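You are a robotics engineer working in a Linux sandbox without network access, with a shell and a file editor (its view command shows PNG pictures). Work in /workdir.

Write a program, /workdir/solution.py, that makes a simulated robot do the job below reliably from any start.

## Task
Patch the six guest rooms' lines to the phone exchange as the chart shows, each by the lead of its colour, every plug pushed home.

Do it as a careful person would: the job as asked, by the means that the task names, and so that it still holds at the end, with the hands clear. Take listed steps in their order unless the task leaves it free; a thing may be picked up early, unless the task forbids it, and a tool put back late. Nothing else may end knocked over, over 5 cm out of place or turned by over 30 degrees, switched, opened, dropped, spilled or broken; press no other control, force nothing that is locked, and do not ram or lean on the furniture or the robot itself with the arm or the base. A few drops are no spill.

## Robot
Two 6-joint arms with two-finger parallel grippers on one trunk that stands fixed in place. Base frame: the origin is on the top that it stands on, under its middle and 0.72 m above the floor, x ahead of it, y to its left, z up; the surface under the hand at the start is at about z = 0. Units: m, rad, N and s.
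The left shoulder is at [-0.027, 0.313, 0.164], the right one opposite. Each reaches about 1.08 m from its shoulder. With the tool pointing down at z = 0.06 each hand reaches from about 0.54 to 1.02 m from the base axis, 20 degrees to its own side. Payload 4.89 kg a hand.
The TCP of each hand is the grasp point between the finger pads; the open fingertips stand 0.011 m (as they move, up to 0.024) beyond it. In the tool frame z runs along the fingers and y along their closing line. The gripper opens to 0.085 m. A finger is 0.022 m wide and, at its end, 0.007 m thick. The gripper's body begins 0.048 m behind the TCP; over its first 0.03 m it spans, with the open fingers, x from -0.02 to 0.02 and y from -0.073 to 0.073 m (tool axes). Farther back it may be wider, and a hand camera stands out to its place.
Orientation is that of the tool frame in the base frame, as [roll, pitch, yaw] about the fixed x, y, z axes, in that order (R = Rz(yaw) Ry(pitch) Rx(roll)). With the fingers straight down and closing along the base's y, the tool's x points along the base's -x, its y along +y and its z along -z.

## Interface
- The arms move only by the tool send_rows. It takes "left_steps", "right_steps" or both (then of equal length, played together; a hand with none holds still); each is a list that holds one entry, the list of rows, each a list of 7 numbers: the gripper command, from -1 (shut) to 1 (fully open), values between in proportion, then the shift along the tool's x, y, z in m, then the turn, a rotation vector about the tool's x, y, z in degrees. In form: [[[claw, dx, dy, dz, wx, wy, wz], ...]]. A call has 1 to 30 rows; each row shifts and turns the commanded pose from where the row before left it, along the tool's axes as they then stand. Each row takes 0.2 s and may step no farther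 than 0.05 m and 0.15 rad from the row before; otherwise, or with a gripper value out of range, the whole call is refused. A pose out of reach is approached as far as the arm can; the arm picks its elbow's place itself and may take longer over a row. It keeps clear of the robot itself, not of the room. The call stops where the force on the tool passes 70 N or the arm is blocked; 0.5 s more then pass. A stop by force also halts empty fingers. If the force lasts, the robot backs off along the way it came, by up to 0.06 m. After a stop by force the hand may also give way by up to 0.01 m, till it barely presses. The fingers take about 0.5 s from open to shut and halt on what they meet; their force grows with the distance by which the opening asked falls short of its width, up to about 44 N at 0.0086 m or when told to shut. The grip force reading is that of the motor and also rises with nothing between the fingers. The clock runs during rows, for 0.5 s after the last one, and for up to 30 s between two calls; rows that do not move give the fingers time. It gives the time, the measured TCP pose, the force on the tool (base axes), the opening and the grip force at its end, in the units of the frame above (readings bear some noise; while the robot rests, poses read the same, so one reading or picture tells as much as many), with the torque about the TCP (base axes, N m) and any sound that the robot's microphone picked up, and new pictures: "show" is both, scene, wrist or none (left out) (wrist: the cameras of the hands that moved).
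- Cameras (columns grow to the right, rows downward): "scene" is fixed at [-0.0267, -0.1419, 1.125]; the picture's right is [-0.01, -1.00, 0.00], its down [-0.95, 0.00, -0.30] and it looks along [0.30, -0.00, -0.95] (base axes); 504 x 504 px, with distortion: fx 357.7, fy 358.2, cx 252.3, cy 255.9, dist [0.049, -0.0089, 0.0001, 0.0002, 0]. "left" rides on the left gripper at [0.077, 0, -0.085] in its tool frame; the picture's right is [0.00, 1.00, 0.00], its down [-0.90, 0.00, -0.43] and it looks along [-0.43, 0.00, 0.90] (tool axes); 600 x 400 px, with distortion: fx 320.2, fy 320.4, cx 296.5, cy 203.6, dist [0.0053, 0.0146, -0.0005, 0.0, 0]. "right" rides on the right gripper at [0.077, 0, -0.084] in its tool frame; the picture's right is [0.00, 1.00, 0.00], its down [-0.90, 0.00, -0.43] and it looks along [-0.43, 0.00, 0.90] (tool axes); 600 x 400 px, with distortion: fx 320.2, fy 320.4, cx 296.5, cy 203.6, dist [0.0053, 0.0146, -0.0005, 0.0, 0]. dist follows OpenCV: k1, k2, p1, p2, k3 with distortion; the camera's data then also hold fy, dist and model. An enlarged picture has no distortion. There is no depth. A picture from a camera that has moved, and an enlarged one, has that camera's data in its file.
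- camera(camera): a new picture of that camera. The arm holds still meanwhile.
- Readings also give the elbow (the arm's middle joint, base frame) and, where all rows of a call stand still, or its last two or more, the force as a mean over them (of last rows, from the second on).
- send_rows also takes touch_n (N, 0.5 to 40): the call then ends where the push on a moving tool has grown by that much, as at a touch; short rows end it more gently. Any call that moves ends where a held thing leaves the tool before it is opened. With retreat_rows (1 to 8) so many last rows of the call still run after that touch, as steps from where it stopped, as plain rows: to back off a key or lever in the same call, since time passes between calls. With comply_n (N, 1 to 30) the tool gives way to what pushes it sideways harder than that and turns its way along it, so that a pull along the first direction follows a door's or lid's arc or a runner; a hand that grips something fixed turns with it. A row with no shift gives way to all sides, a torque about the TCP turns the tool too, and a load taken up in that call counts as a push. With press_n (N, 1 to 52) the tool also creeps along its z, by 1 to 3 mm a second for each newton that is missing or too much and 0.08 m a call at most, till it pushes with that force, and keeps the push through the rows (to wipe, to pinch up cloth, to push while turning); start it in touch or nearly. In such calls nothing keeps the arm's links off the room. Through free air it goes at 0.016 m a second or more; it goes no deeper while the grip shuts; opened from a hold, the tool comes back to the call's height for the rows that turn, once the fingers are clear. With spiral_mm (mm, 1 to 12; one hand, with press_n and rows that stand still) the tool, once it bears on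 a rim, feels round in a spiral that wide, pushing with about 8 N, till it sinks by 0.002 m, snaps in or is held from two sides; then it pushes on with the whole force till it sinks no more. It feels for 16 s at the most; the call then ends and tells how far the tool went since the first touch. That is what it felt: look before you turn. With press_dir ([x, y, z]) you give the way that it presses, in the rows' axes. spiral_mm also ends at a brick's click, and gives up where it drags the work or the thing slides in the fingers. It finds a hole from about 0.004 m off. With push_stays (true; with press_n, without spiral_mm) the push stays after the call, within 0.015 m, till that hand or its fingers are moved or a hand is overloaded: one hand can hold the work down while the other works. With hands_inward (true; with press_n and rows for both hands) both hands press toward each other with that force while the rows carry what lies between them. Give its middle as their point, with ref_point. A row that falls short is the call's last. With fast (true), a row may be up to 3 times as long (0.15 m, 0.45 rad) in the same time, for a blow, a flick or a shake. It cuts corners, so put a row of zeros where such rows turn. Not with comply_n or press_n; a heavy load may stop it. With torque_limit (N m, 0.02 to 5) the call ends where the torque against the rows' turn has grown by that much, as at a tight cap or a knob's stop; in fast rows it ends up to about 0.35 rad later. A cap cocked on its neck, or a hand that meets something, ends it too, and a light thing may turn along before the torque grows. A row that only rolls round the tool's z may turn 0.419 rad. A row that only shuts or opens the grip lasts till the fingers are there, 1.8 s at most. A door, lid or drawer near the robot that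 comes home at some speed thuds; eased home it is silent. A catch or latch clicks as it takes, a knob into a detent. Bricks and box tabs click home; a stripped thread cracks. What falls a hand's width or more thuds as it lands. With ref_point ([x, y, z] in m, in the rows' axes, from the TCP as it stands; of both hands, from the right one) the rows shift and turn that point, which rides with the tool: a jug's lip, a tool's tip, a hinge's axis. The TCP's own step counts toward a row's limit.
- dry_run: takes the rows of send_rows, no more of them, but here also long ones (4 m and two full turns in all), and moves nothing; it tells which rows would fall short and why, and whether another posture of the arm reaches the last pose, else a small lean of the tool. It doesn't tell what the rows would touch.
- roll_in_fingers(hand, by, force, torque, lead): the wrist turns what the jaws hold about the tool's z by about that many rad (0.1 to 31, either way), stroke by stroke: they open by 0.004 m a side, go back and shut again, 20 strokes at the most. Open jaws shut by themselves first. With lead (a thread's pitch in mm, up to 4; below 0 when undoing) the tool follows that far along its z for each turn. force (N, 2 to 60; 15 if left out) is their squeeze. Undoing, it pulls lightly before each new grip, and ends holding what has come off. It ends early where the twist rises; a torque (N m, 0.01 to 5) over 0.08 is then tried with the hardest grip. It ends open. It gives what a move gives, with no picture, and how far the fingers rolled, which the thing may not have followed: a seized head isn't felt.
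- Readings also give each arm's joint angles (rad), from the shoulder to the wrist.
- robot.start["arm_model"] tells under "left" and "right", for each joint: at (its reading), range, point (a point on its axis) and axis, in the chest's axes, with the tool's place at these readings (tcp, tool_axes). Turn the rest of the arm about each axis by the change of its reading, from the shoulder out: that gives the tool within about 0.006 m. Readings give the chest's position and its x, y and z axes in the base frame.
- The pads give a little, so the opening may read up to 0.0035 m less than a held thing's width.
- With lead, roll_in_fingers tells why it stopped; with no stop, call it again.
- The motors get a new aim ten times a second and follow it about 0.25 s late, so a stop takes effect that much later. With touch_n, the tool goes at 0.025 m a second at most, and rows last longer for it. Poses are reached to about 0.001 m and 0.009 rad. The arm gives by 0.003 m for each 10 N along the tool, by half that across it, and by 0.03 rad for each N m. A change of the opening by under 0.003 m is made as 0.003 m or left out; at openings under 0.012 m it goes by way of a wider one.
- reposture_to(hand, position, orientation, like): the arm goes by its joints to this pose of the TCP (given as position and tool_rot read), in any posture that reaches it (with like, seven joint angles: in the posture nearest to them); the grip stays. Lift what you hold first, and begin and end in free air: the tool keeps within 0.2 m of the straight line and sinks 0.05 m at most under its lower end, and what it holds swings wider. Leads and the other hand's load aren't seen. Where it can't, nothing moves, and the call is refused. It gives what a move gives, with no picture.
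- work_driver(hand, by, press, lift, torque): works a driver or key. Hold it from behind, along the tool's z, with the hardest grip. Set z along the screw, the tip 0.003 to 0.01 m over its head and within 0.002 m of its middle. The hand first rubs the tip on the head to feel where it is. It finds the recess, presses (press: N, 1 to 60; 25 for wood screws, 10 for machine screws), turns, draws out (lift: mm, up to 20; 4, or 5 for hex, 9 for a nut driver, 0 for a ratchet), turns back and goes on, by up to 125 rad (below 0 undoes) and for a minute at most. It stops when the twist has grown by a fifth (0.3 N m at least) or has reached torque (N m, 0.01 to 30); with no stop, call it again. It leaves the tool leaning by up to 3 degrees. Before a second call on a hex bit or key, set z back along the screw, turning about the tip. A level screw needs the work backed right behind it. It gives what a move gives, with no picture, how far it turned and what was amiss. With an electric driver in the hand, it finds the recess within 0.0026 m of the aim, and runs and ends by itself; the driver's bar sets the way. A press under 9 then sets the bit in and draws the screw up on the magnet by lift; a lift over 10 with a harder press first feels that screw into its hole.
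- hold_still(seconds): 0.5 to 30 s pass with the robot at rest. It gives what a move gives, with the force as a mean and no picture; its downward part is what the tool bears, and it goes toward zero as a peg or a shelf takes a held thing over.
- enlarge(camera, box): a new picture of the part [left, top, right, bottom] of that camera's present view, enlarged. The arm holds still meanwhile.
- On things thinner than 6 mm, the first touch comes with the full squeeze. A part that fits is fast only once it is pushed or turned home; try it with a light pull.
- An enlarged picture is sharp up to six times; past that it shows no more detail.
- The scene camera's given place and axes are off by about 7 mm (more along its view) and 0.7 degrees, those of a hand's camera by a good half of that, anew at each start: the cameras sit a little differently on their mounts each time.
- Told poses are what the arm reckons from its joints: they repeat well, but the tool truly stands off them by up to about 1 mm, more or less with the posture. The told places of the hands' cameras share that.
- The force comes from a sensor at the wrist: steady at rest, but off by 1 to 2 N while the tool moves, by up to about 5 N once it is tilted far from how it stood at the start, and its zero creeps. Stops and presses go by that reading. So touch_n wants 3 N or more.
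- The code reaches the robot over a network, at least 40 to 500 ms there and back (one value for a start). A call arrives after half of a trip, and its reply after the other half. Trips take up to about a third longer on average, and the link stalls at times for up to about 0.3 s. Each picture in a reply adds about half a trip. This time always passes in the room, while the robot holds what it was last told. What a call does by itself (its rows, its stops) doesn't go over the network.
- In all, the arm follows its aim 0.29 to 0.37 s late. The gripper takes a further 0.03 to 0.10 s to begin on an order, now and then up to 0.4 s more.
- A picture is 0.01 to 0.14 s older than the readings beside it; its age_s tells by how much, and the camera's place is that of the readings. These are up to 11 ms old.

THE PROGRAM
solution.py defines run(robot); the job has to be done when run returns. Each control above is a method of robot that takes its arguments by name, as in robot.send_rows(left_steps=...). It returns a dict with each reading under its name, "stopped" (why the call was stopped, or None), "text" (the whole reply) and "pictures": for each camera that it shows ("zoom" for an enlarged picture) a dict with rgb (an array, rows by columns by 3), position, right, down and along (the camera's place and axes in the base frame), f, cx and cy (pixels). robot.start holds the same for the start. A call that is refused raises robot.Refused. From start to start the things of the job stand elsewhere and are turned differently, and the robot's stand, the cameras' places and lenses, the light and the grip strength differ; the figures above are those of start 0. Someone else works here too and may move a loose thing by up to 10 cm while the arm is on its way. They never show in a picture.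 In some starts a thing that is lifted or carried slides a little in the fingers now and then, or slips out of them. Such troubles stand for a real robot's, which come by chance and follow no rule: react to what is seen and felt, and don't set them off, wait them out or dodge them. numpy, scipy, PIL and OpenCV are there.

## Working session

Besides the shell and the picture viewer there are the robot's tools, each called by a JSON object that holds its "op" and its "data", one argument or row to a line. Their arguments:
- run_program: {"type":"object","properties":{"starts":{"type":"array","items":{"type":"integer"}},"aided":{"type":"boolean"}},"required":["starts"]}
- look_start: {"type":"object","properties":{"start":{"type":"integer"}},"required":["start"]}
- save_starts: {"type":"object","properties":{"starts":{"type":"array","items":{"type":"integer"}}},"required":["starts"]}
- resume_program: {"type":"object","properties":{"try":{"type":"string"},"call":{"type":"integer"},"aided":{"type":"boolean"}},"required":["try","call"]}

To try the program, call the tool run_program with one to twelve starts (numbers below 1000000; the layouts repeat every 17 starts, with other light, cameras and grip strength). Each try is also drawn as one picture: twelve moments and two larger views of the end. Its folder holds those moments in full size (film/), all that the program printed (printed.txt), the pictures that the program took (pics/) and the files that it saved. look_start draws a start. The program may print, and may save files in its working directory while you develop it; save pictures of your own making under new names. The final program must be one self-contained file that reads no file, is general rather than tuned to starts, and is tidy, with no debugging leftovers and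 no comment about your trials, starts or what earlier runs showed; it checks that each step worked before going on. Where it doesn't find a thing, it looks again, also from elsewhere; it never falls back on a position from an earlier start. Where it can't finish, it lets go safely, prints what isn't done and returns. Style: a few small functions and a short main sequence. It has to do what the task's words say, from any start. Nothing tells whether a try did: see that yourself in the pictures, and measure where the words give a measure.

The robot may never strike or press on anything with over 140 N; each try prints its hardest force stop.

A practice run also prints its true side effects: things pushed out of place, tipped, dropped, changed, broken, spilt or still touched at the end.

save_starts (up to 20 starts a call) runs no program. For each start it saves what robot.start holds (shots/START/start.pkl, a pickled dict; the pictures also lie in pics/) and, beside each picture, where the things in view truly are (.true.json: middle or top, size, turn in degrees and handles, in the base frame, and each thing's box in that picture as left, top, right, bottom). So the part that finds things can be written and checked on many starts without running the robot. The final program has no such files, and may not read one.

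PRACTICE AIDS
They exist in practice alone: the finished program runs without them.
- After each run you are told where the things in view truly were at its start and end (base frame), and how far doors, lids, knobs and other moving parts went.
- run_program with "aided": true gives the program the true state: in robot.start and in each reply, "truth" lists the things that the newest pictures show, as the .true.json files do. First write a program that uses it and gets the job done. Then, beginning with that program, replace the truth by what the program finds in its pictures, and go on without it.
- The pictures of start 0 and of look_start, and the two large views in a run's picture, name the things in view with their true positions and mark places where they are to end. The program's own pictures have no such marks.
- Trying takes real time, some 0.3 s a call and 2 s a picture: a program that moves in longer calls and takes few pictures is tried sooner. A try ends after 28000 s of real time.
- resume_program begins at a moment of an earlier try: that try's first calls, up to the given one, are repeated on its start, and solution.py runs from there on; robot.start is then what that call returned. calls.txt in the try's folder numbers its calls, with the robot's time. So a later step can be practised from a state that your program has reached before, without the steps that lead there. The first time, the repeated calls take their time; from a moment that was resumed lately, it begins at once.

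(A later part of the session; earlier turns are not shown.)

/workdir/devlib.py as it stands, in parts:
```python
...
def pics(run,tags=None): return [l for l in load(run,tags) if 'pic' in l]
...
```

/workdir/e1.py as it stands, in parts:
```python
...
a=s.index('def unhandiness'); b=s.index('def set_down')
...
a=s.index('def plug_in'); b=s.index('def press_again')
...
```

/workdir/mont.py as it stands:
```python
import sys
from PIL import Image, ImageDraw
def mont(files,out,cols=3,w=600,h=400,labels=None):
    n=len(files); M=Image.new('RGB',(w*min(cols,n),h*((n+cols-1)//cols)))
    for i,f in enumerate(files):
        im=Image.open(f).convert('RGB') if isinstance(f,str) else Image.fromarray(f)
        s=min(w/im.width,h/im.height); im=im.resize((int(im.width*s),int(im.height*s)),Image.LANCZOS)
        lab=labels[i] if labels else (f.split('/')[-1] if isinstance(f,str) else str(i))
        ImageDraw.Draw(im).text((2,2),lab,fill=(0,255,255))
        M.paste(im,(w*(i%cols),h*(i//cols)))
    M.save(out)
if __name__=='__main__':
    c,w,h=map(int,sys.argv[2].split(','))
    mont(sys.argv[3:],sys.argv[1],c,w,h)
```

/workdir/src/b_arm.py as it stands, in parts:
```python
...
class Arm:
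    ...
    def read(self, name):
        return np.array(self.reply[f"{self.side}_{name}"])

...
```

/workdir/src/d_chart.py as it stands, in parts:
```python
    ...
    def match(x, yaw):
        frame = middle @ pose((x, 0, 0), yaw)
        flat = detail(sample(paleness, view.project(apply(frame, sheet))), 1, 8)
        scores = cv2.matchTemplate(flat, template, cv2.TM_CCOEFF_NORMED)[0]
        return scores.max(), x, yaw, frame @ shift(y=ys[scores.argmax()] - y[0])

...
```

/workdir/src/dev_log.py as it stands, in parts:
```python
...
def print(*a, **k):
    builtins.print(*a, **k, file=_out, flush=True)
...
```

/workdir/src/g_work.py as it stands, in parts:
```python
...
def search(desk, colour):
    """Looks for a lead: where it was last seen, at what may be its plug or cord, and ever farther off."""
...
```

{"op": "run_program", "data": {
  "starts": [34,35,36,37,39,41,42,43,45,46,48,50],
  "aided": true
}}

```text
start 34: the program ran to its end; ended at 4200 s after 2320 calls; force stops 0; side effects: none; picture: runs/023_start34/film.png
truly, at the start (base frame, m): red patch lead middle [0.367, -0.47, 0.003]; red phone plug middle [0.491, -0.455, 0.007], turned -94.0 degrees; red phone plug middle [0.489, -0.489, 0.007], turned -94.0 degrees; yellow patch lead middle [0.204, 0.278, 0.003]; yellow phone plug middle [0.317, 0.334, 0.007], turned -72.0 degrees; yellow phone plug middle [0.327, 0.301, 0.007], turned -72.0 degrees; green patch lead middle [0.234, -0.487, 0.003]; green phone plug middle [0.343, -0.423, 0.007], turned -72.0 degrees; green phone plug middle [0.356, -0.455, 0.007], turned -67.0 degrees; blue patch lead middle [0.371, 0.198, 0.003]; blue phone plug middle [0.475, 0.265, 0.007], turned -58.0 degrees; blue phone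 plug middle [0.493, 0.236, 0.007], turned -58.0 degrees; white patch lead middle [0.22, -0.561, 0.004]; white phone plug middle [0.338, -0.614, 0.007], turned -122.0 degrees; white phone plug middle [0.314, -0.639, 0.007], turned -116.0 degrees; purple patch lead middle [0.186, 0.111, 0.003]
truly, at the end (base frame, m): red patch lead middle [0.205, -0.103, 0.02]; red phone plug middle [0.294, -0.213, 0.03], turned -90.0 degrees; red phone plug middle [0.294, 0.057, 0.03], turned -90.0 degrees; yellow patch lead middle [0.321, 0.146, 0.009]; yellow phone plug middle [0.477, 0.215, 0.008], turned -10.0 degrees; yellow phone plug middle [0.294, 0.021, 0.03], turned -89.0 degrees; green patch lead middle [0.231, -0.166, 0.026]; green phone plug middle [0.294, -0.015, 0.03], turned -90.0 degrees; green phone plug middle [0.294, -0.321, 0.03], turned -91.0 degrees; blue patch lead middle [0.246, 0.029, 0.017]; blue phone plug middle [0.316, 0.148, 0.011], turned 174.0 degrees; blue phone plug middle [0.294, -0.051, 0.03], turned -91.0 degrees; white patch lead middle [0.217, -0.217, 0.016]; white phone plug middle [0.294, -0.357, 0.03], turned -91.0 degrees; white phone plug middle [0.294, -0.087, 0.03], turned -90.0 degrees; purple patch lead middle [0.161, -0.035, 0.018]

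start 35: the program ran to its end; ended at 1380 s after 727 calls; force stops 0; side effects: none; picture: runs/023_start35/film.png
truly, at the start (base frame, m): red patch lead middle [0.341, -0.225, 0.003]; red phone plug middle [0.466, -0.241, 0.007], turned -105.0 degrees; red phone plug middle [0.457, -0.274, 0.007], turned -105.0 degrees; yellow patch lead middle [0.385, 0.519, 0.007]; yellow phone plug middle [0.508, 0.521, 0.007], turned -95.0 degrees; yellow phone plug middle [0.505, 0.487, 0.007], turned -95.0 degrees; green patch lead middle [0.36, -0.156, 0.003]; green phone plug middle [0.481, -0.121, 0.007], turned -82.0 degrees; green phone plug middle [0.486, -0.155, 0.007], turned -82.0 degrees; blue patch lead middle [0.295, 0.534, 0.003]; blue phone plug middle [0.421, 0.519, 0.007], turned -99.0 degrees; blue phone plug middle [0.41, 0.491, 0.007], turned -100.0 degrees; white patch lead middle [0.189, -0.312, 0.003]; white phone plug middle [0.312, -0.342, 0.007], turned -112.0 degrees; white phone plug middle [0.299, -0.374, 0.007], turned -112.0 degrees; purple patch lead middle [0.283, 0.462, 0.003]
truly, at the end (base frame, m): red patch lead middle [0.205, 0.148, 0.029]; red phone plug middle [0.294, 0.037, 0.03], turned -89.0 degrees; red phone plug middle [0.294, 0.307, 0.03], turned -90.0 degrees; yellow patch lead middle [0.203, 0.169, 0.015]; yellow phone plug middle [0.294, 0.073, 0.03], turned -90.0 degrees; yellow phone plug middle [0.294, 0.271, 0.03], turned -89.0 degrees; green patch lead middle [0.206, 0.081, 0.022]; green phone plug middle [0.294, -0.071, 0.03], turned -91.0 degrees; green phone plug middle [0.294, 0.235, 0.03], turned -89.0 degrees; blue patch lead middle [0.195, 0.1, 0.014]; blue phone plug middle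 [0.294, 0.001, 0.03], turned -90.0 degrees; blue phone plug middle [0.294, 0.199, 0.03], turned -89.0 degrees; white patch lead middle [0.214, 0.031, 0.027]; white phone plug middle [0.294, -0.107, 0.03], turned -91.0 degrees; white phone plug middle [0.294, 0.163, 0.03], turned -89.0 degrees; purple patch lead middle [0.189, 0.046, 0.012]

start 36: the program ran to its end; ended at 1310 s after 670 calls; force stops 0; side effects: none; picture: runs/023_start36/film.png
truly, at the start (base frame, m): red patch lead middle [0.343, -0.238, 0.003]; red phone plug middle [0.463, -0.274, 0.007], turned -115.0 degrees; red phone plug middle [0.449, -0.305, 0.007], turned -115.0 degrees; yellow patch lead middle [0.399, 0.466, 0.003]; yellow phone plug middle [0.517, 0.489, 0.007], turned -75.0 degrees; yellow phone plug middle [0.526, 0.456, 0.007], turned -75.0 degrees; green patch lead middle [0.363, -0.203, 0.005]; green phone plug middle [0.474, -0.161, 0.007], turned -124.0 degrees; green phone plug middle [0.455, -0.189, 0.007], turned -124.0 degrees; blue patch lead middle [0.33, 0.385, 0.003]; blue phone plug middle [0.438, 0.434, 0.007], turned -57.0 degrees; blue phone plug middle [0.456, 0.405, 0.007], turned -57.0 degrees; white patch lead middle [0.235, -0.326, 0.003]; white phone plug middle [0.357, -0.359, 0.007], turned -113.0 degrees; white phone plug middle [0.344, -0.39, 0.007], turned -113.0 degrees; purple patch lead middle [0.258, 0.333, 0.003]
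truly, at the end (base frame, m): red patch lead middle [0.208, 0.092, 0.03]; red phone plug middle [0.294, -0.013, 0.03], turned -90.0 degrees; red phone plug middle [0.295, 0.257, 0.03], turned -90.0 degrees; yellow patch lead middle [0.196, 0.124, 0.012]; yellow phone plug middle [0.294, 0.023, 0.03], turned -90.0 degrees; yellow phone plug middle [0.295, 0.221, 0.03], turned -89.0 degrees; green patch lead middle [0.224, 0.023, 0.022]; green phone plug middle [0.294, -0.121, 0.03], turned -91.0 degrees; green phone plug middle [0.295, 0.185, 0.03], turned -90.0 degrees; blue patch lead middle [0.213, 0.044, 0.017]; blue phone plug middle [0.294, 0.149, 0.03], turned -89.0 degrees; blue phone plug middle [0.294, -0.049, 0.03], turned -90.0 degrees; white patch lead middle [0.214, -0.02, 0.023]; white phone plug middle [0.294, -0.157, 0.03], turned -91.0 degrees; white phone plug middle [0.294, 0.113, 0.03], turned -90.0 degrees; purple patch lead middle [0.192, -0.003, 0.013]

start 37: the program ran to its end; ended at 1573 s after 886 calls; force stops 0; side effects: none; picture: runs/023_start37/film.png
truly, at the start (base frame, m): red phone plug middle [0.344, -0.206, 0.007], turned -97.0 degrees; red phone plug middle [0.34, -0.24, 0.007], turned -97.0 degrees; yellow patch lead middle [0.182, 0.61, 0.003]; yellow phone plug middle [0.306, 0.63, 0.007], turned -89.0 degrees; yellow phone plug middle [0.307, 0.596, 0.007], turned -89.0 degrees; blue patch lead middle [0.4, 0.409, 0.003]; blue phone plug middle [0.522, 0.438, 0.007], turned -84.0 degrees; blue phone plug middle [0.526, 0.405, 0.007], turned -84.0 degrees; white patch lead middle [0.372, -0.269, 0.003]; white phone plug middle [0.497, -0.254, 0.007], turned -91.0 degrees; white phone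 plug middle [0.496, -0.288, 0.007], turned -91.0 degrees; purple patch lead middle [0.258, 0.524, 0.003]; purple phone plug middle [0.37, 0.468, 0.007], turned -124.0 degrees; purple phone plug middle [0.351, 0.441, 0.007], turned -123.0 degrees; patch chart middle [0.546, 0.076, 0.133], turned -88.0 degrees; carton of wall jacks middle [0.575, 0.675, 0.03], turned -90.0 degrees
truly, at the end (base frame, m): red patch lead middle [0.202, 0.217, 0.039]; red phone plug middle [0.294, 0.087, 0.03], turned -91.0 degrees; red phone plug middle [0.295, 0.357, 0.03], turned -90.0 degrees; yellow patch lead middle [0.201, 0.218, 0.014]; yellow phone plug middle [0.294, 0.123, 0.03], turned -91.0 degrees; yellow phone plug middle [0.294, 0.32, 0.03], turned -89.0 degrees; green patch lead middle [0.231, 0.133, 0.025]; green phone plug middle [0.295, 0.285, 0.03], turned -90.0 degrees; green phone plug middle [0.294, -0.021, 0.03], turned -91.0 degrees; blue patch lead middle [0.201, 0.17, 0.024]; blue phone plug middle [0.294, 0.051, 0.03], turned -90.0 degrees; blue phone plug middle [0.295, 0.249, 0.03], turned -89.0 degrees; white patch lead middle [0.211, 0.078, 0.022]; white phone plug middle [0.294, -0.057, 0.03], turned -91.0 degrees; white phone plug middle [0.294, 0.213, 0.029], turned -90.0 degrees; purple patch lead middle [0.19, 0.101, 0.013]

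start 39: the program ran to its end; ended at 2786 s after 1518 calls; force stops 0; side effects: none; picture: runs/023_start39/film.png
truly, at the start (base frame, m): red patch lead middle [0.365, -0.203, 0.007]; red phone plug middle [0.489, -0.202, 0.007], turned -96.0 degrees; red phone plug middle [0.485, -0.236, 0.007], turned -96.0 degrees; yellow patch lead middle [0.411, 0.509, 0.009]; yellow phone plug middle [0.532, 0.474, 0.007], turned -115.0 degrees; yellow phone plug middle [0.518, 0.443, 0.007], turned -115.0 degrees; green patch lead middle [0.241, -0.17, 0.003]; green phone plug middle [0.372, -0.139, 0.007], turned -80.0 degrees; green phone plug middle [0.354, -0.175, 0.007], turned -74.0 degrees; blue patch lead middle [0.293, 0.475, 0.004]; blue phone plug middle [0.403, 0.538, 0.007], turned -68.0 degrees; blue phone plug middle [0.415, 0.505, 0.007], turned -67.0 degrees; white patch lead middle [0.179, -0.275, 0.003]; white phone plug middle [0.3, -0.278, 0.007], turned -98.0 degrees; white phone plug middle [0.305, -0.313, 0.007], turned -105.0 degrees; purple patch lead middle [0.392, 0.437, 0.003]
truly, at the end (base frame, m): red patch lead middle [0.239, 0.229, 0.033]; red phone plug middle [0.295, 0.357, 0.03], turned -90.0 degrees; red phone plug middle [0.294, 0.087, 0.03], turned 89.0 degrees; yellow patch lead middle [0.206, 0.206, 0.017]; yellow phone plug middle [0.294, 0.123, 0.03], turned -90.0 degrees; yellow phone plug middle [0.294, 0.32, 0.03], turned -89.0 degrees; green patch lead middle [0.199, 0.128, 0.025]; green phone plug middle [0.294, -0.021, 0.03], turned 89.0 degrees; green phone plug middle [0.294, 0.285, 0.03], turned 91.0 degrees; blue patch lead middle [0.191, 0.15, 0.016]; blue phone plug middle [0.294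, 0.051, 0.03], turned -91.0 degrees; blue phone plug middle [0.295, 0.249, 0.03], turned -89.0 degrees; white patch lead middle [0.212, 0.077, 0.02]; white phone plug middle [0.294, -0.057, 0.03], turned -91.0 degrees; white phone plug middle [0.294, 0.212, 0.03], turned -88.0 degrees; purple patch lead middle [0.199, 0.14, 0.029]

start 41: the program ran to its end; ended at 1426 s after 733 calls; force stops 0; side effects: none; picture: runs/023_start41/film.png
truly, at the start (base frame, m): red patch lead middle [0.294, -0.518, 0.003]; red phone plug middle [0.417, -0.494, 0.007], turned -86.0 degrees; red phone plug middle [0.42, -0.528, 0.007], turned -86.0 degrees; yellow patch lead middle [0.4, 0.229, 0.003]; yellow phone plug middle [0.525, 0.221, 0.007], turned -102.0 degrees; yellow phone plug middle [0.518, 0.188, 0.007], turned -102.0 degrees; green patch lead middle [0.358, -0.4, 0.003]; green phone plug middle [0.481, -0.367, 0.007], turned -101.0 degrees; green phone plug middle [0.474, -0.4, 0.007], turned -101.0 degrees; blue patch lead middle [0.164, 0.188, 0.003]; blue phone plug middle [0.278, 0.242, 0.007], turned -72.0 degrees; blue phone plug middle [0.288, 0.209, 0.007], turned -72.0 degrees; white patch lead middle [0.196, -0.591, 0.003]; white phone plug middle [0.322, -0.588, 0.007], turned -96.0 degrees; white phone plug middle [0.318, -0.622, 0.007], turned -96.0 degrees; purple patch lead middle [0.312, 0.172, 0.003]
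truly, at the end (base frame, m): red patch lead middle [0.199, -0.088, 0.021]; red phone plug middle [0.294, -0.213, 0.03], turned -90.0 degrees; red phone plug middle [0.294, 0.057, 0.03], turned -90.0 degrees; yellow patch lead middle [0.195, -0.078, 0.015]; yellow phone plug middle [0.294, -0.177, 0.03], turned -90.0 degrees; yellow phone plug middle [0.294, 0.021, 0.03], turned -89.0 degrees; green patch lead middle [0.217, -0.169, 0.023]; green phone plug middle [0.294, -0.321, 0.03], turned -91.0 degrees; green phone plug middle [0.294, -0.015, 0.03], turned -90.0 degrees; blue patch lead middle [0.198, -0.149, 0.012]; blue phone plug middle [0.294, -0.249, 0.03], turned -91.0 degrees; blue phone plug middle [0.294, -0.051, 0.03], turned -90.0 degrees; white patch lead middle [0.212, -0.22, 0.019]; white phone plug middle [0.294, -0.357, 0.03], turned -90.0 degrees; white phone plug middle [0.294, -0.087, 0.03], turned -90.0 degrees; purple patch lead middle [0.197, -0.2, 0.012]

start 42: the program ran to its end; ended at 1423 s after 755 calls; force stops 1, the hardest at 95 N; side effects: none; picture: runs/023_start42/film.png
truly, at the start (base frame, m): red patch lead middle [0.239, -0.545, 0.003]; red phone plug middle [0.356, -0.498, 0.007], turned -76.0 degrees; red phone plug middle [0.364, -0.531, 0.007], turned -76.0 degrees; yellow patch lead middle [0.21, 0.264, 0.003]; yellow phone plug middle [0.319, 0.327, 0.007], turned -68.0 degrees; yellow phone plug middle [0.332, 0.295, 0.007], turned -68.0 degrees; green patch lead middle [0.407, -0.377, 0.003]; green phone plug middle [0.515, -0.327, 0.007], turned -115.0 degrees; green phone plug middle [0.501, -0.357, 0.007], turned -115.0 degrees; blue patch lead middle [0.151, 0.163, 0.004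]; blue phone plug middle [0.258, 0.237, 0.007], turned -58.0 degrees; blue phone plug middle [0.259, 0.212, 0.007], turned -51.0 degrees; white patch lead middle [0.424, -0.519, 0.005]; white phone plug middle [0.527, -0.449, 0.007], turned -63.0 degrees; white phone plug middle [0.542, -0.48, 0.007], turned -63.0 degrees; purple patch lead middle [0.233, 0.126, 0.003]
truly, at the end (base frame, m): red patch lead middle [0.207, -0.079, 0.023]; red phone plug middle [0.294, -0.213, 0.03], turned -91.0 degrees; red phone plug middle [0.294, 0.057, 0.03], turned -90.0 degrees; yellow patch lead middle [0.198, -0.078, 0.013]; yellow phone plug middle [0.294, -0.177, 0.03], turned -90.0 degrees; yellow phone plug middle [0.294, 0.021, 0.03], turned -90.0 degrees; green patch lead middle [0.235, -0.17, 0.025]; green phone plug middle [0.294, -0.015, 0.03], turned -90.0 degrees; green phone plug middle [0.294, -0.321, 0.03], turned -91.0 degrees; blue patch lead middle [0.195, -0.15, 0.014]; blue phone plug middle [0.294, -0.249, 0.03], turned -90.0 degrees; blue phone plug middle [0.294, -0.051, 0.03], turned -90.0 degrees; white patch lead middle [0.2, -0.228, 0.021]; white phone plug middle [0.294, -0.357, 0.03], turned -91.0 degrees; white phone plug middle [0.294, -0.087, 0.03], turned -90.0 degrees; purple patch lead middle [0.204, -0.217, 0.018]

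start 43: the program ran to its end; ended at 1271 s after 684 calls; force stops 0; side effects: none; picture: runs/023_start43/film.png
truly, at the start (base frame, m): red patch lead middle [0.318, -0.494, 0.003]; red phone plug middle [0.444, -0.492, 0.007], turned -97.0 degrees; red phone plug middle [0.439, -0.526, 0.007], turned -97.0 degrees; yellow patch lead middle [0.353, 0.224, 0.003]; yellow phone plug middle [0.478, 0.221, 0.007], turned -99.0 degrees; yellow phone plug middle [0.473, 0.188, 0.007], turned -99.0 degrees; green patch lead middle [0.3, -0.431, 0.003]; green phone plug middle [0.424, -0.409, 0.007], turned -88.0 degrees; green phone plug middle [0.426, -0.443, 0.007], turned -88.0 degrees; blue patch lead middle [0.211, 0.241, 0.004]; blue phone plug middle [0.336, 0.224, 0.007], turned -105.0 degrees; blue phone plug middle [0.326, 0.191, 0.007], turned -105.0 degrees; white patch lead middle [0.189, -0.647, 0.003]; white phone plug middle [0.296, -0.582, 0.007], turned -66.0 degrees; white phone plug middle [0.31, -0.613, 0.007], turned -66.0 degrees; purple patch lead middle [0.214, 0.132, 0.003]
truly, at the end (base frame, m): red patch lead middle [0.208, -0.079, 0.021]; red phone plug middle [0.294, -0.213, 0.03], turned -90.0 degrees; red phone plug middle [0.294, 0.057, 0.03], turned -90.0 degrees; yellow patch lead middle [0.196, -0.077, 0.013]; yellow phone plug middle [0.294, -0.177, 0.03], turned -90.0 degrees; yellow phone plug middle [0.294, 0.021, 0.03], turned -90.0 degrees; green patch lead middle [0.229, -0.166, 0.025]; green phone plug middle [0.294, -0.015, 0.03], turned -90.0 degrees; green phone plug middle [0.294, -0.321, 0.03], turned -91.0 degrees; blue patch lead middle [0.196, -0.15, 0.012]; blue phone plug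 middle [0.294, -0.249, 0.03], turned -90.0 degrees; blue phone plug middle [0.294, -0.051, 0.03], turned -90.0 degrees; white patch lead middle [0.2, -0.223, 0.02]; white phone plug middle [0.294, -0.357, 0.03], turned -91.0 degrees; white phone plug middle [0.294, -0.087, 0.03], turned -90.0 degrees; purple patch lead middle [0.201, -0.215, 0.018]

start 45: the program ran to its end; ended at 4743 s after 2053 calls; force stops 0; side effects: none; picture: runs/023_start45/film.png
truly, at the start (base frame, m): red patch lead middle [0.253, -0.238, 0.003]; red phone plug middle [0.374, -0.211, 0.007], turned -81.0 degrees; red phone plug middle [0.38, -0.244, 0.007], turned -81.0 degrees; yellow patch lead middle [0.281, 0.539, 0.003]; yellow phone plug middle [0.403, 0.569, 0.007], turned -84.0 degrees; yellow phone plug middle [0.407, 0.535, 0.007], turned -84.0 degrees; green patch lead middle [0.042, -0.121, 0.003]; green phone plug middle [0.167, -0.107, 0.007], turned -91.0 degrees; green phone plug middle [0.166, -0.141, 0.007], turned -91.0 degrees; blue patch lead middle [0.311, 0.488, 0.004]; blue phone plug middle [0.438, 0.5, 0.007], turned -88.0 degrees; blue phone plug middle [0.433, 0.466, 0.007], turned -90.0 degrees; white patch lead middle [0.16, -0.286, 0.003]; white phone plug middle [0.284, -0.264, 0.007], turned -87.0 degrees; white phone plug middle [0.285, -0.298, 0.007], turned -87.0 degrees; purple patch lead middle [0.287, 0.425, 0.003]
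truly, at the end (base frame, m): red patch lead middle [0.173, -0.049, 0.021]; red phone plug middle [0.194, 0.087, 0.03], turned -89.0 degrees; red phone plug middle [0.284, -0.213, 0.008], turned -161.0 degrees; yellow patch lead middle [0.084, 0.228, 0.013]; yellow phone plug middle [0.194, 0.321, 0.03], turned -89.0 degrees; yellow phone plug middle [0.194, 0.123, 0.03], turned -90.0 degrees; green patch lead middle [0.125, 0.132, 0.03]; green phone plug middle [0.194, -0.02, 0.03], turned -92.0 degrees; green phone plug middle [0.194, 0.284, 0.03], turned -88.0 degrees; blue patch lead middle [0.083, 0.156, 0.01]; blue phone plug middle [0.194, 0.248, 0.03], turned -88.0 degrees; blue phone plug middle [0.194, 0.051, 0.03], turned -90.0 degrees; white patch lead middle [0.118, 0.078, 0.019]; white phone plug middle [0.194, 0.213, 0.03], turned -89.0 degrees; white phone plug middle [0.194, -0.056, 0.03], turned -92.0 degrees; purple patch lead middle [0.096, 0.089, 0.014]

start 46: the program ran to its end; ended at 1396 s after 782 calls; force stops 0; side effects: none; picture: runs/023_start46/film.png
truly, at the start (base frame, m): red patch lead middle [0.343, -0.278, 0.003]; red phone plug middle [0.453, -0.213, 0.007], turned -70.0 degrees; red phone plug middle [0.462, -0.247, 0.007], turned -63.0 degrees; yellow patch lead middle [0.433, 0.529, 0.003]; yellow phone plug middle [0.52, 0.494, 0.007], turned -69.0 degrees; yellow phone plug middle [0.532, 0.462, 0.007], turned -69.0 degrees; green patch lead middle [0.373, -0.102, 0.003]; green phone plug middle [0.496, -0.067, 0.007], turned -92.0 degrees; green phone plug middle [0.495, -0.101, 0.007], turned -92.0 degrees; blue patch lead middle [0.171, 0.558, 0.003]; blue phone plug middle [0.296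, 0.544, 0.007], turned -104.0 degrees; white patch lead middle [0.257, -0.322, 0.004]; white phone plug middle [0.374, -0.276, 0.007], turned -77.0 degrees; white phone plug middle [0.381, -0.301, 0.007], turned -73.0 degrees; purple patch lead middle [0.328, 0.483, 0.003]; purple phone plug middle [0.455, 0.49, 0.007], turned -106.0 degrees
truly, at the end (base frame, m): red patch lead middle [0.203, 0.219, 0.031]; red phone plug middle [0.294, 0.087, 0.03], turned -90.0 degrees; red phone plug middle [0.295, 0.357, 0.03], turned -90.0 degrees; yellow patch lead middle [0.224, 0.223, 0.021]; yellow phone plug middle [0.294, 0.321, 0.03], turned -89.0 degrees; yellow phone plug middle [0.294, 0.123, 0.03], turned -90.0 degrees; green patch lead middle [0.235, 0.131, 0.022]; green phone plug middle [0.294, 0.285, 0.03], turned -90.0 degrees; green phone plug middle [0.294, -0.021, 0.03], turned -91.0 degrees; blue patch lead middle [0.19, 0.155, 0.018]; blue phone plug middle [0.294, 0.051, 0.03], turned -90.0 degrees; blue phone plug middle [0.294, 0.249, 0.03], turned -89.0 degrees; white patch lead middle [0.21, 0.078, 0.021]; white phone plug middle [0.294, -0.057, 0.03], turned -91.0 degrees; white phone plug middle [0.295, 0.213, 0.03], turned -90.0 degrees; purple patch lead middle [0.197, 0.106, 0.018]

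start 48: the program ran to its end; ended at 1360 s after 745 calls; force stops 0; side effects: none; picture: runs/023_start48/film.png
truly, at the start (base frame, m): red patch lead middle [0.35, -0.543, 0.003]; red phone plug middle [0.472, -0.521, 0.007], turned -83.0 degrees; red phone plug middle [0.476, -0.555, 0.007], turned -83.0 degrees; yellow patch lead middle [0.251, 0.279, 0.003]; yellow phone plug middle [0.374, 0.303, 0.007], turned -87.0 degrees; yellow phone plug middle [0.376, 0.269, 0.007], turned -87.0 degrees; green patch lead middle [0.357, -0.424, 0.003]; green phone plug middle [0.483, -0.421, 0.007], turned -96.0 degrees; green phone plug middle [0.479, -0.455, 0.007], turned -96.0 degrees; blue patch lead middle [0.354, 0.248, 0.003]; blue phone plug middle [0.475, 0.268, 0.007], turned -124.0 degrees; blue phone plug middle [0.456, 0.24, 0.007], turned -124.0 degrees; white patch lead middle [0.152, -0.654, 0.003]; white phone plug middle [0.258, -0.586, 0.007], turned -65.0 degrees; white phone plug middle [0.272, -0.617, 0.007], turned -65.0 degrees; purple patch lead middle [0.297, 0.146, 0.003]
truly, at the end (base frame, m): red patch lead middle [0.208, -0.081, 0.023]; red phone plug middle [0.294, -0.213, 0.03], turned -90.0 degrees; red phone plug middle [0.294, 0.057, 0.03], turned -90.0 degrees; yellow patch lead middle [0.197, -0.078, 0.013]; yellow phone plug middle [0.294, -0.177, 0.03], turned -90.0 degrees; yellow phone plug middle [0.294, 0.021, 0.03], turned -89.0 degrees; green patch lead middle [0.222, -0.165, 0.024]; green phone plug middle [0.294, -0.015, 0.03], turned -91.0 degrees; green phone plug middle [0.294, -0.32, 0.03], turned -92.0 degrees; blue patch lead middle [0.209, -0.156, 0.015]; blue phone plug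 middle [0.294, -0.249, 0.03], turned -90.0 degrees; blue phone plug middle [0.294, -0.051, 0.03], turned -89.0 degrees; white patch lead middle [0.211, -0.22, 0.02]; white phone plug middle [0.294, -0.357, 0.03], turned -90.0 degrees; white phone plug middle [0.294, -0.087, 0.03], turned -90.0 degrees; purple patch lead middle [0.19, -0.204, 0.011]

start 50: the program ran to its end; ended at 1148 s after 669 calls; force stops 0; side effects: none; picture: runs/023_start50/film.png
truly, at the start (base frame, m): red patch lead middle [0.3, -0.237, 0.003]; red phone plug middle [0.422, -0.205, 0.007], turned -83.0 degrees; red phone plug middle [0.426, -0.239, 0.007], turned -83.0 degrees; yellow patch lead middle [0.168, 0.59, 0.003]; yellow phone plug middle [0.29, 0.622, 0.007], turned -83.0 degrees; yellow phone plug middle [0.294, 0.588, 0.007], turned -83.0 degrees; green patch lead middle [0.292, -0.127, 0.003]; green phone plug middle [0.417, -0.109, 0.007], turned -89.0 degrees; green phone plug middle [0.417, -0.143, 0.007], turned -89.0 degrees; blue patch lead middle [0.276, 0.492, 0.003]; blue phone plug middle [0.396, 0.528, 0.007], turned -81.0 degrees; blue phone plug middle [0.402, 0.495, 0.007], turned -81.0 degrees; white patch lead middle [0.215, -0.313, 0.003]; white phone plug middle [0.341, -0.312, 0.007], turned -97.0 degrees; white phone plug middle [0.337, -0.346, 0.007], turned -97.0 degrees; purple patch lead middle [0.428, 0.242, 0.029]
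truly, at the end (base frame, m): red patch lead middle [0.208, 0.221, 0.021]; red phone plug middle [0.294, 0.087, 0.03], turned -90.0 degrees; red phone plug middle [0.294, 0.357, 0.03], turned -90.0 degrees; yellow patch lead middle [0.197, 0.221, 0.014]; yellow phone plug middle [0.294, 0.123, 0.03], turned -90.0 degrees; yellow phone plug middle [0.294, 0.321, 0.03], turned -89.0 degrees; green patch lead middle [0.234, 0.134, 0.034]; green phone plug middle [0.294, 0.285, 0.03], turned -90.0 degrees; green phone plug middle [0.294, -0.021, 0.03], turned -91.0 degrees; blue patch lead middle [0.198, 0.15, 0.016]; blue phone plug middle [0.294, 0.051, 0.03], turned -90.0 degrees; blue phone plug middle [0.294, 0.249, 0.03], turned -89.0 degrees; white patch lead middle [0.213, 0.079, 0.022]; white phone plug middle [0.294, -0.057, 0.03], turned -91.0 degrees; white phone plug middle [0.294, 0.213, 0.03], turned -89.0 degrees; purple patch lead middle [0.224, 0.066, 0.017]
```

```bash
cd /workdir && cat > st.py <<'EOF'
import sys,re,glob
# one line per start: per jack a string of attempt outcomes
for d in sorted(glob.glob('runs/%03d_start*'%int(sys.argv[1])),key=lambda d:int(d.split('start')[1])):
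    T=open(d+'/out.txt').read(); parts=re.split(r'\n(?=\w+ -> )',T); out=[]; last=None
    for p in parts[1:]:
        k=re.match(r'(\w)\w* -> \w+ (\w+)',p); k=k.group(1)+k.group(2)
        g=re.search(r'grasp \w+ (\w+)',p); g=g.group(1)[0] if g else '?'
        t=re.search(r'took ([\d.]+)',p); t=float(t.group(1)) if t else 0
        c='+' if ' in at' in p else 's' if 'on its side' in p else 'N' if 'NOT IN' in p else '!' if 'Trying' in p else 'h' if 'held' in p else 'a' if t>.0157 else 'S' if .012<t<.01445 else g.upper()
        if 'FORCED' in p: c='*'+c
        if k!=last: out.append(k+':'); last=k
        out[-1]+=c
    print(d[9:],' '.join(o for o in out if not o.endswith(':+')),re.findall(r'PRESS AGAIN.*|Giving.*|LEFT.*',T),'thud'*T.count('thud'))
EOF
python3 st.py 23
```

```text
start34 pD:*!Bhhhhhhaaaa bC:*Bhhhhhhhhhhh yA:*BhhhhhhhhhsB w115:*B+ r111:*C+ g113:*C+ pD:*!!!C! ["LEFT ['exchange A', 'exchange C', 'exchange D'] 2320 4200.3"] 
start35 p116:*R+ pD:*R+ yA:*C+ b114:C+ bC:*B+ w115:*B+ g113:*B+ rB:*R+ r111:*B+ ['LEFT [] 727 1379.9'] 
start36 pD:*R+ bC:*R+ yA:*R+ g113:*R+ w115:*R+ r111:*R+ ['LEFT [] 670 1310.0'] 
start37 p116:*RCssBSs!SsS+ pD:*C+ yA:*R+ bC:*B+ g113:*!+ r111:*B+ w115:*R+ ['LEFT [] 886 1572.5'] 
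start39 p116:*R+ pD:*RhsBsBs!s!s! yA:*B+ bC:*R+ w115:*B+ gE:!!C!CssB+ g113:*B+ r111:*R+ pD:*RhsSs!BsBsBs*B+ ['PRESS AGAIN room 115 0.010860899533532354', 'LEFT [] 1518 2785.8'] thudthudthudthudthudthud
start41 pD:*Bh+ bC:*R+ yA:*B+ g113:*B+ r111:*B+ w115:*R+ ['LEFT [] 733 1425.9'] 
start42 pD:*R+ yA:*R+ b114:C+ bC:*R+ g113:*R+ w115:*R+ rB:CssB+ r111:*R+ ['LEFT [] 755 1423.2'] thudthudthud
start43 p116:*R+ pD:*R+ bC:*B+ yA:*B+ r111:*R+ w115:*R+ g113:*B+ ['LEFT [] 684 1270.8'] 
start45 b114:*R+*CC+ y112:+*RR+ pD:*R+ w115:*R+ g113:*B+ rB:*RDDDDDD+ r111:*RsBhhhhhhhhh*BRhhhRhhChhR*Bhhhhh ['PRESS AGAIN exchange F 0.01094780352804874', "LEFT ['room 111'] 2053 4742.6"] thud
start46 y112:!+ yA:*R+ p116:C+ pD:*C+ b114:C+ bC:*R+ gE:*R+ g113:*B+ wF:C+ w115:*B+ r111:*!+ ['LEFT [] 782 1395.5'] 
start48 pD:*B+ yA:*R+ bC:*B+ g113:*!R+ r111:*R+ wF:*R+ w115:*R+ ['LEFT [] 745 1359.5'] 
start50 pD:*R+ bC:*R+ yA:*B+ r111:*R+ w115:*B+ g113:*R+ ['LEFT [] 669 1147.7'] 
```

```bash
cd /workdir && python3 lg.py 23_34 | cut -c1-260 | sed -n '1,8p;13,17p;25,28p;35,38p'; python3 lg.py 23_42 | grep -v "FORCED RELAY" | cut -c1-330;  python3 lg.py 23_37 | head -13| cut -c1-260
```

```text
== runs/023_start34
   !! 9 ['left hand out of reach, approached as far as the arm can: row 2 (row 2: the arm would meet the other arm; short by 0.008 m and 0.0 rad)']
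purple>D@266 | FORCED ROLL | left boot 0.90 [-110 178 8] [64 0 -20] 0.016 | took 0.0 26.8 | T: the lead did not come up in the fingers.
purple>D@278 | left boot 0.90 [-100 180 8] [69 0 20] 0.016 | took 0.0075 33.0 | lay 0.4 -58 [-125 293 7] 89
purple>D@304 | left direct 0.95 [-99 212 7] [69 0 0] 0.026000000000000002 | took 0.0147 33.5 | held 0.83 x -0.7 z 0.3 pitch 0.1 gap 0.0153 | lay 0.2 0 [-137 245 7] 89
purple>D@323 | left direct 0.90 [-134 228 7] [92 0 0] 0.026000000000000002 | took 0.0153 33.4 | draw -0.11 0.3 0.27 | held 0.46 x -2.2 z 6.1 pitch 18.4 gap 0.0147 | lay 0.2 0 [-88 246 7] 72
purple>D@346 | left direct 0.84 [-90 238 7] [67 0 0] 0.026000000000000002 | took 0.0153 32.7 | draw -0.11 0.3 0.27 | held -0.64 x -0.7 z -6.4 pitch 3.7 gap 0.0147 | lay 0.2 0 [-127 271 7] 87
purple>D@369 | left direct 0.80 [-127 266 7] [82 0 0] 0.026000000000000002 | took 0.0147 32.7 | draw -0.11 0.3 0.27 | held -0.69 x 0.8 z -2.0 pitch 14.8 gap 0.0147 | lay 0.2 0 [-79 276 7] 62
purple>D@486 | left direct 0.59 [-76 348 7] [-13 0 0] 0.026000000000000002 | took 0.0201 32.8 | lay 0.8 0 [-50 366 7] -3
purple>D@505 | left direct 0.59 [-60 354 7] [-11 0 0] 0.026000000000000002 | took 0.0201 33.2 | lay 1.2 0 [-49 273 7] -41
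blue>C@548 | FORCED ROLL | left boot 0.89 [61 285 8] [41 -0 -20] 0.016 true [-1.8 -0.8 2 ] 90 | took 0.0075 32.6 | lay 0.7 58 [16 365 7] 81
blue>C@569 | left direct 0.92 [19 354 7] [71 0 0] 0.026000000000000002 true [-0.7 -1.2 0 ] 90 | took 0.0147 32.8 | held 0.81 x -0.5 z -0.5 pitch 0.3 gap 0.0147 true [-1.1 -0.8 -0.1] 90 | lay 0.2 0 [69 354 7] 51
blue>C@590 | left direct 0.91 [36 298 7] [58 0 0] 0.026000000000000002 true [-1.8 -1.3 2 ] 79 | took 0.0153 32.9 | draw -0.11 0.3 0.24 | held 0.68 x -2.0 z 2.6 pitch 10.0 gap 0.0147 true [-1.7 -0.9 1.9] 80 | lay 0.2 0 [70 352 7] 58
blue>C@778 | left direct 0.91 [-68 288 7] [81 15 -0] 0.026000000000000002 true [-2 -0.8 3 ] 75 | took 0.0153 33.0 | draw -0.11 0.3 0.24 | held 0.49 x -0.8 z 3.3 pitch 14.6 gap 0.0147 true [-1.3 -0.5 3 ] 75 | !! 799 touch | lay 0.2 0 [-57 356 7] 81
blue>C@806 | left direct 0.90 [-67 298 7] [81 0 0] 0.026000000000000002 true [-2.1 -1.2 3 ] 75 | took 0.0153 33.0 | draw -0.11 0.3 0.24 | held 0.56 x -0.2 z 3.0 pitch 14.0 gap 0.0153 true [-0.9 -0.7 2.8] 75 | lay 0.2 0 [-57 360 7] 81
yellow>A@855 | FORCED ROLL | right boot 0.86 [-90 409 8] [56 0 -20] 0.016 true [-0.3 0.1 -0 ] 90 | took 0.0072 32.1 | lay 0.2 58 [-30 415 7] 36
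yellow>A@879 | left direct 0.94 [-44 432 7] [56 0 0] 0.026000000000000002 true [-0.9 -0.4 -0 ] 90 | took 0.0147 33.0 | held 0.91 x -0.6 z -0.4 pitch -0.3 gap 0.0147 true [-1.2 -0.7 0.4] 90 | lay 0.2 0 [4 419 7] 36
yellow>A@1051 | left direct 0.73 [85 350 7] [30 0 0] 0.026000000000000002 true [-3.9 -0.2 11 ] 44 | took 0.0147 32.7 | draw -0.16 0.36 0.3 | held -0.62 x 2.2 z -3.2 pitch 14.0 gap 0.0147 true [-4 -0.1 10.7] 44 | lay 0.2 0 [123 317 7] 10 | !! 1073 touch 
yellow>A@1075 | left direct 0.77 [87 307 7] [17 7 0] 0.026000000000000002 true [-2.7 -0.7 13 ] 35 | took 0.0147 32.8 | draw -0.16 0.36 0.3 | held -0.71 x -3.8 z -7.0 pitch 11.7 gap 0.0147 true [-2.1 -0.1 13.1] 37 | lay 0.2 0 [151 326 7] 17
yellow>A@1099 | left direct 0.61 [126 341 7] [-71 0 0] 0.026000000000000002 true [-1.4 -0.8 3 ] 90 | took 0.0141 33.4 | T: the plug lies on its side.
yellow>A@1111 | left boot 0.64 [139 311 8] [-69 0 -20] 0.016 true [-3.1 0.2 3 ] 90 | took 0.0081 32.6 | lay 0.2 -58 [168 363 7] 91
== runs/023_start42
   !! 9 ['left hand out of reach, approached as far as the arm can: row 2 (row 2: the arm would meet the other arm; short by 0.019 m and 0.0 rad)']
blue>114@380 | left cord 0.77 [-55 347 3] [44 0 0] 0.018000000000000002 true [-0.5 -0.2 -0 ] 90 | took 0.0029 41.8 | lay 0.3 0 [28 332 7] 14
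red>B@593 | right cord 0.00 [16 -380 3] [20 0 0] 0.018000000000000002 true [-0.8 0.2 -0 ] 90 | took 0.0025 41.6 | lay 0.4 0 [154 -331 7] 20
red>B@609 | right direct 0.92 [109 -283 7] [51 0 0] 0.026000000000000002 true [-0.7 0.7 1 ] 90 | took 0.0141 42.2 | T: the plug lies on its side.
red>B@621 | right direct 0.92 [143 -338 7] [21 7 0] 0.026000000000000002 true [-0.9 0.3 1 ] 90 | took 0.0141 42.3 | T: the plug lies on its side.
red>B@633 | right boot 0.83 [126 -344 8] [21 0 -20] 0.016 true [-1.7 0.5 1 ] 90 | took 0.0076 42.3 | lay 1.2 58 [179 -375 7] 1 | !! 665 the force on the tool passed its limit at 95 N | !! 672 heard: thud
red>111@696 | FORCED ROLL | right relay 0.94 [26 -282 7] [-36 0 0] 0.026000000000000002 true [-0.1 0.5 -0 ] 90 | took 0.0148 41.9 | lay 0.2 0 [10 -327 7] -56
LEFT [] 755 1423.2
== runs/023_start37
purple>116@240 | FORCED RELAY | left relay 0.86 [49 298 7] [-34 0 0] 0.02 true [-0.2 0.8 -0 ] 92 | took 0.0147 34.9 | lay 0.8 0 [191 335 7] -4 | !! 254 touch 
purple>116@256 | left cord 0.00 [92 338 3] [-2 0 0] 0.018000000000000002 true [0.3 1.5 -0 ] 90 | took 0.0032 34.8 | lay 0.4 0 [160 405 7] 28
purple>116@272 | left direct 0.88 [196 322 7] [-23 0 0] 0.026000000000000002 true [0 1.3 1 ] 90 | took 0.014 34.0 | T: the plug lies on its side.
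purple>116@284 | left direct 0.89 [192 413 7] [13 7 0] 0.026000000000000002 true [-0.5 0.7 1 ] 88 | took 0.014 34.7 | T: the plug lies on its side.
purple>116@296 | left boot 0.86 [174 408 8] [15 0 20] 0.016 true [0 -0.6 1 ] 86 | took 0.0077 34.6 | lay 1.3 -58 [108 537 7] 85
purple>116@335 | left direct 0.93 [198 335 7] [-45 15 -0] 0.026000000000000002 true [-0.4 0.5 1 ] 90 | took 0.014 35.1 | lay 0.3 0 [247 352 7] -25
purple>116@351 | left direct 0.88 [244 354 7] [-26 0 0] 0.026000000000000002 true [0.6 0.9 1 ] 90 | took 0.014 34.5 | T: the plug lies on its side.
purple>116@363 | left boot 0.83 [225 364 8] [-26 0 -20] 0.016 true [-0.1 0.6 1 ] 90 | took 0.0 28.2 | T: the lead did not come up in the fingers.
purple>116@378 | left direct 0.91 [249 348 7] [-26 7 -0] 0.026000000000000002 true [-0 0.7 1 ] 90 | took 0.014 35.2 | lay 0.2 0 [287 382 7] -6
purple>116@412 | left direct 0.91 [283 383 7] [-9 0 0] 0.026000000000000002 true [-0.1 -0.3 1 ] 90 | took 0.014 35.7 | T: the plug lies on its side.
purple>116@424 | left direct 0.90 [280 384 7] [-9 7 0] 0.026000000000000002 true [-0.5 0.8 1 ] 90 | took 0.014 34.4 | lay 0.7 0 [310 326 7] -29
purple>D@464 | FORCED ROLL | left cord 0.76 [-22 328 6] [54 12 -0] 0.018000000000000002 true [5.4 -0.7 9 ] 93 | took 0.0024 35.0 | lay 0.6 0 [60 324 7] 24
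```

```bash
cd /workdir && cat > t19.py <<'EOF'
from devlib import *
ims=[];lab=[]
for s in sys.argv[1:]:
    L=pics('023_start'+s); k=0
    for i,l in enumerate(L):
        if l['tag']=='p0' and k<3:
            k+=1
            nx=[x for x in L[i:] if x['tag']=='hover'][:1]
            for x in [l,L[i+1],*nx]: ims.append(x['pic']['rgb']); lab.append(f"{s} {x['n']} {x['tag']}")
mont(ims,'v/a.png',6,320,213,lab)
EOF
python3 t19.py 34 35 41 43
```

```text
(no output)
```

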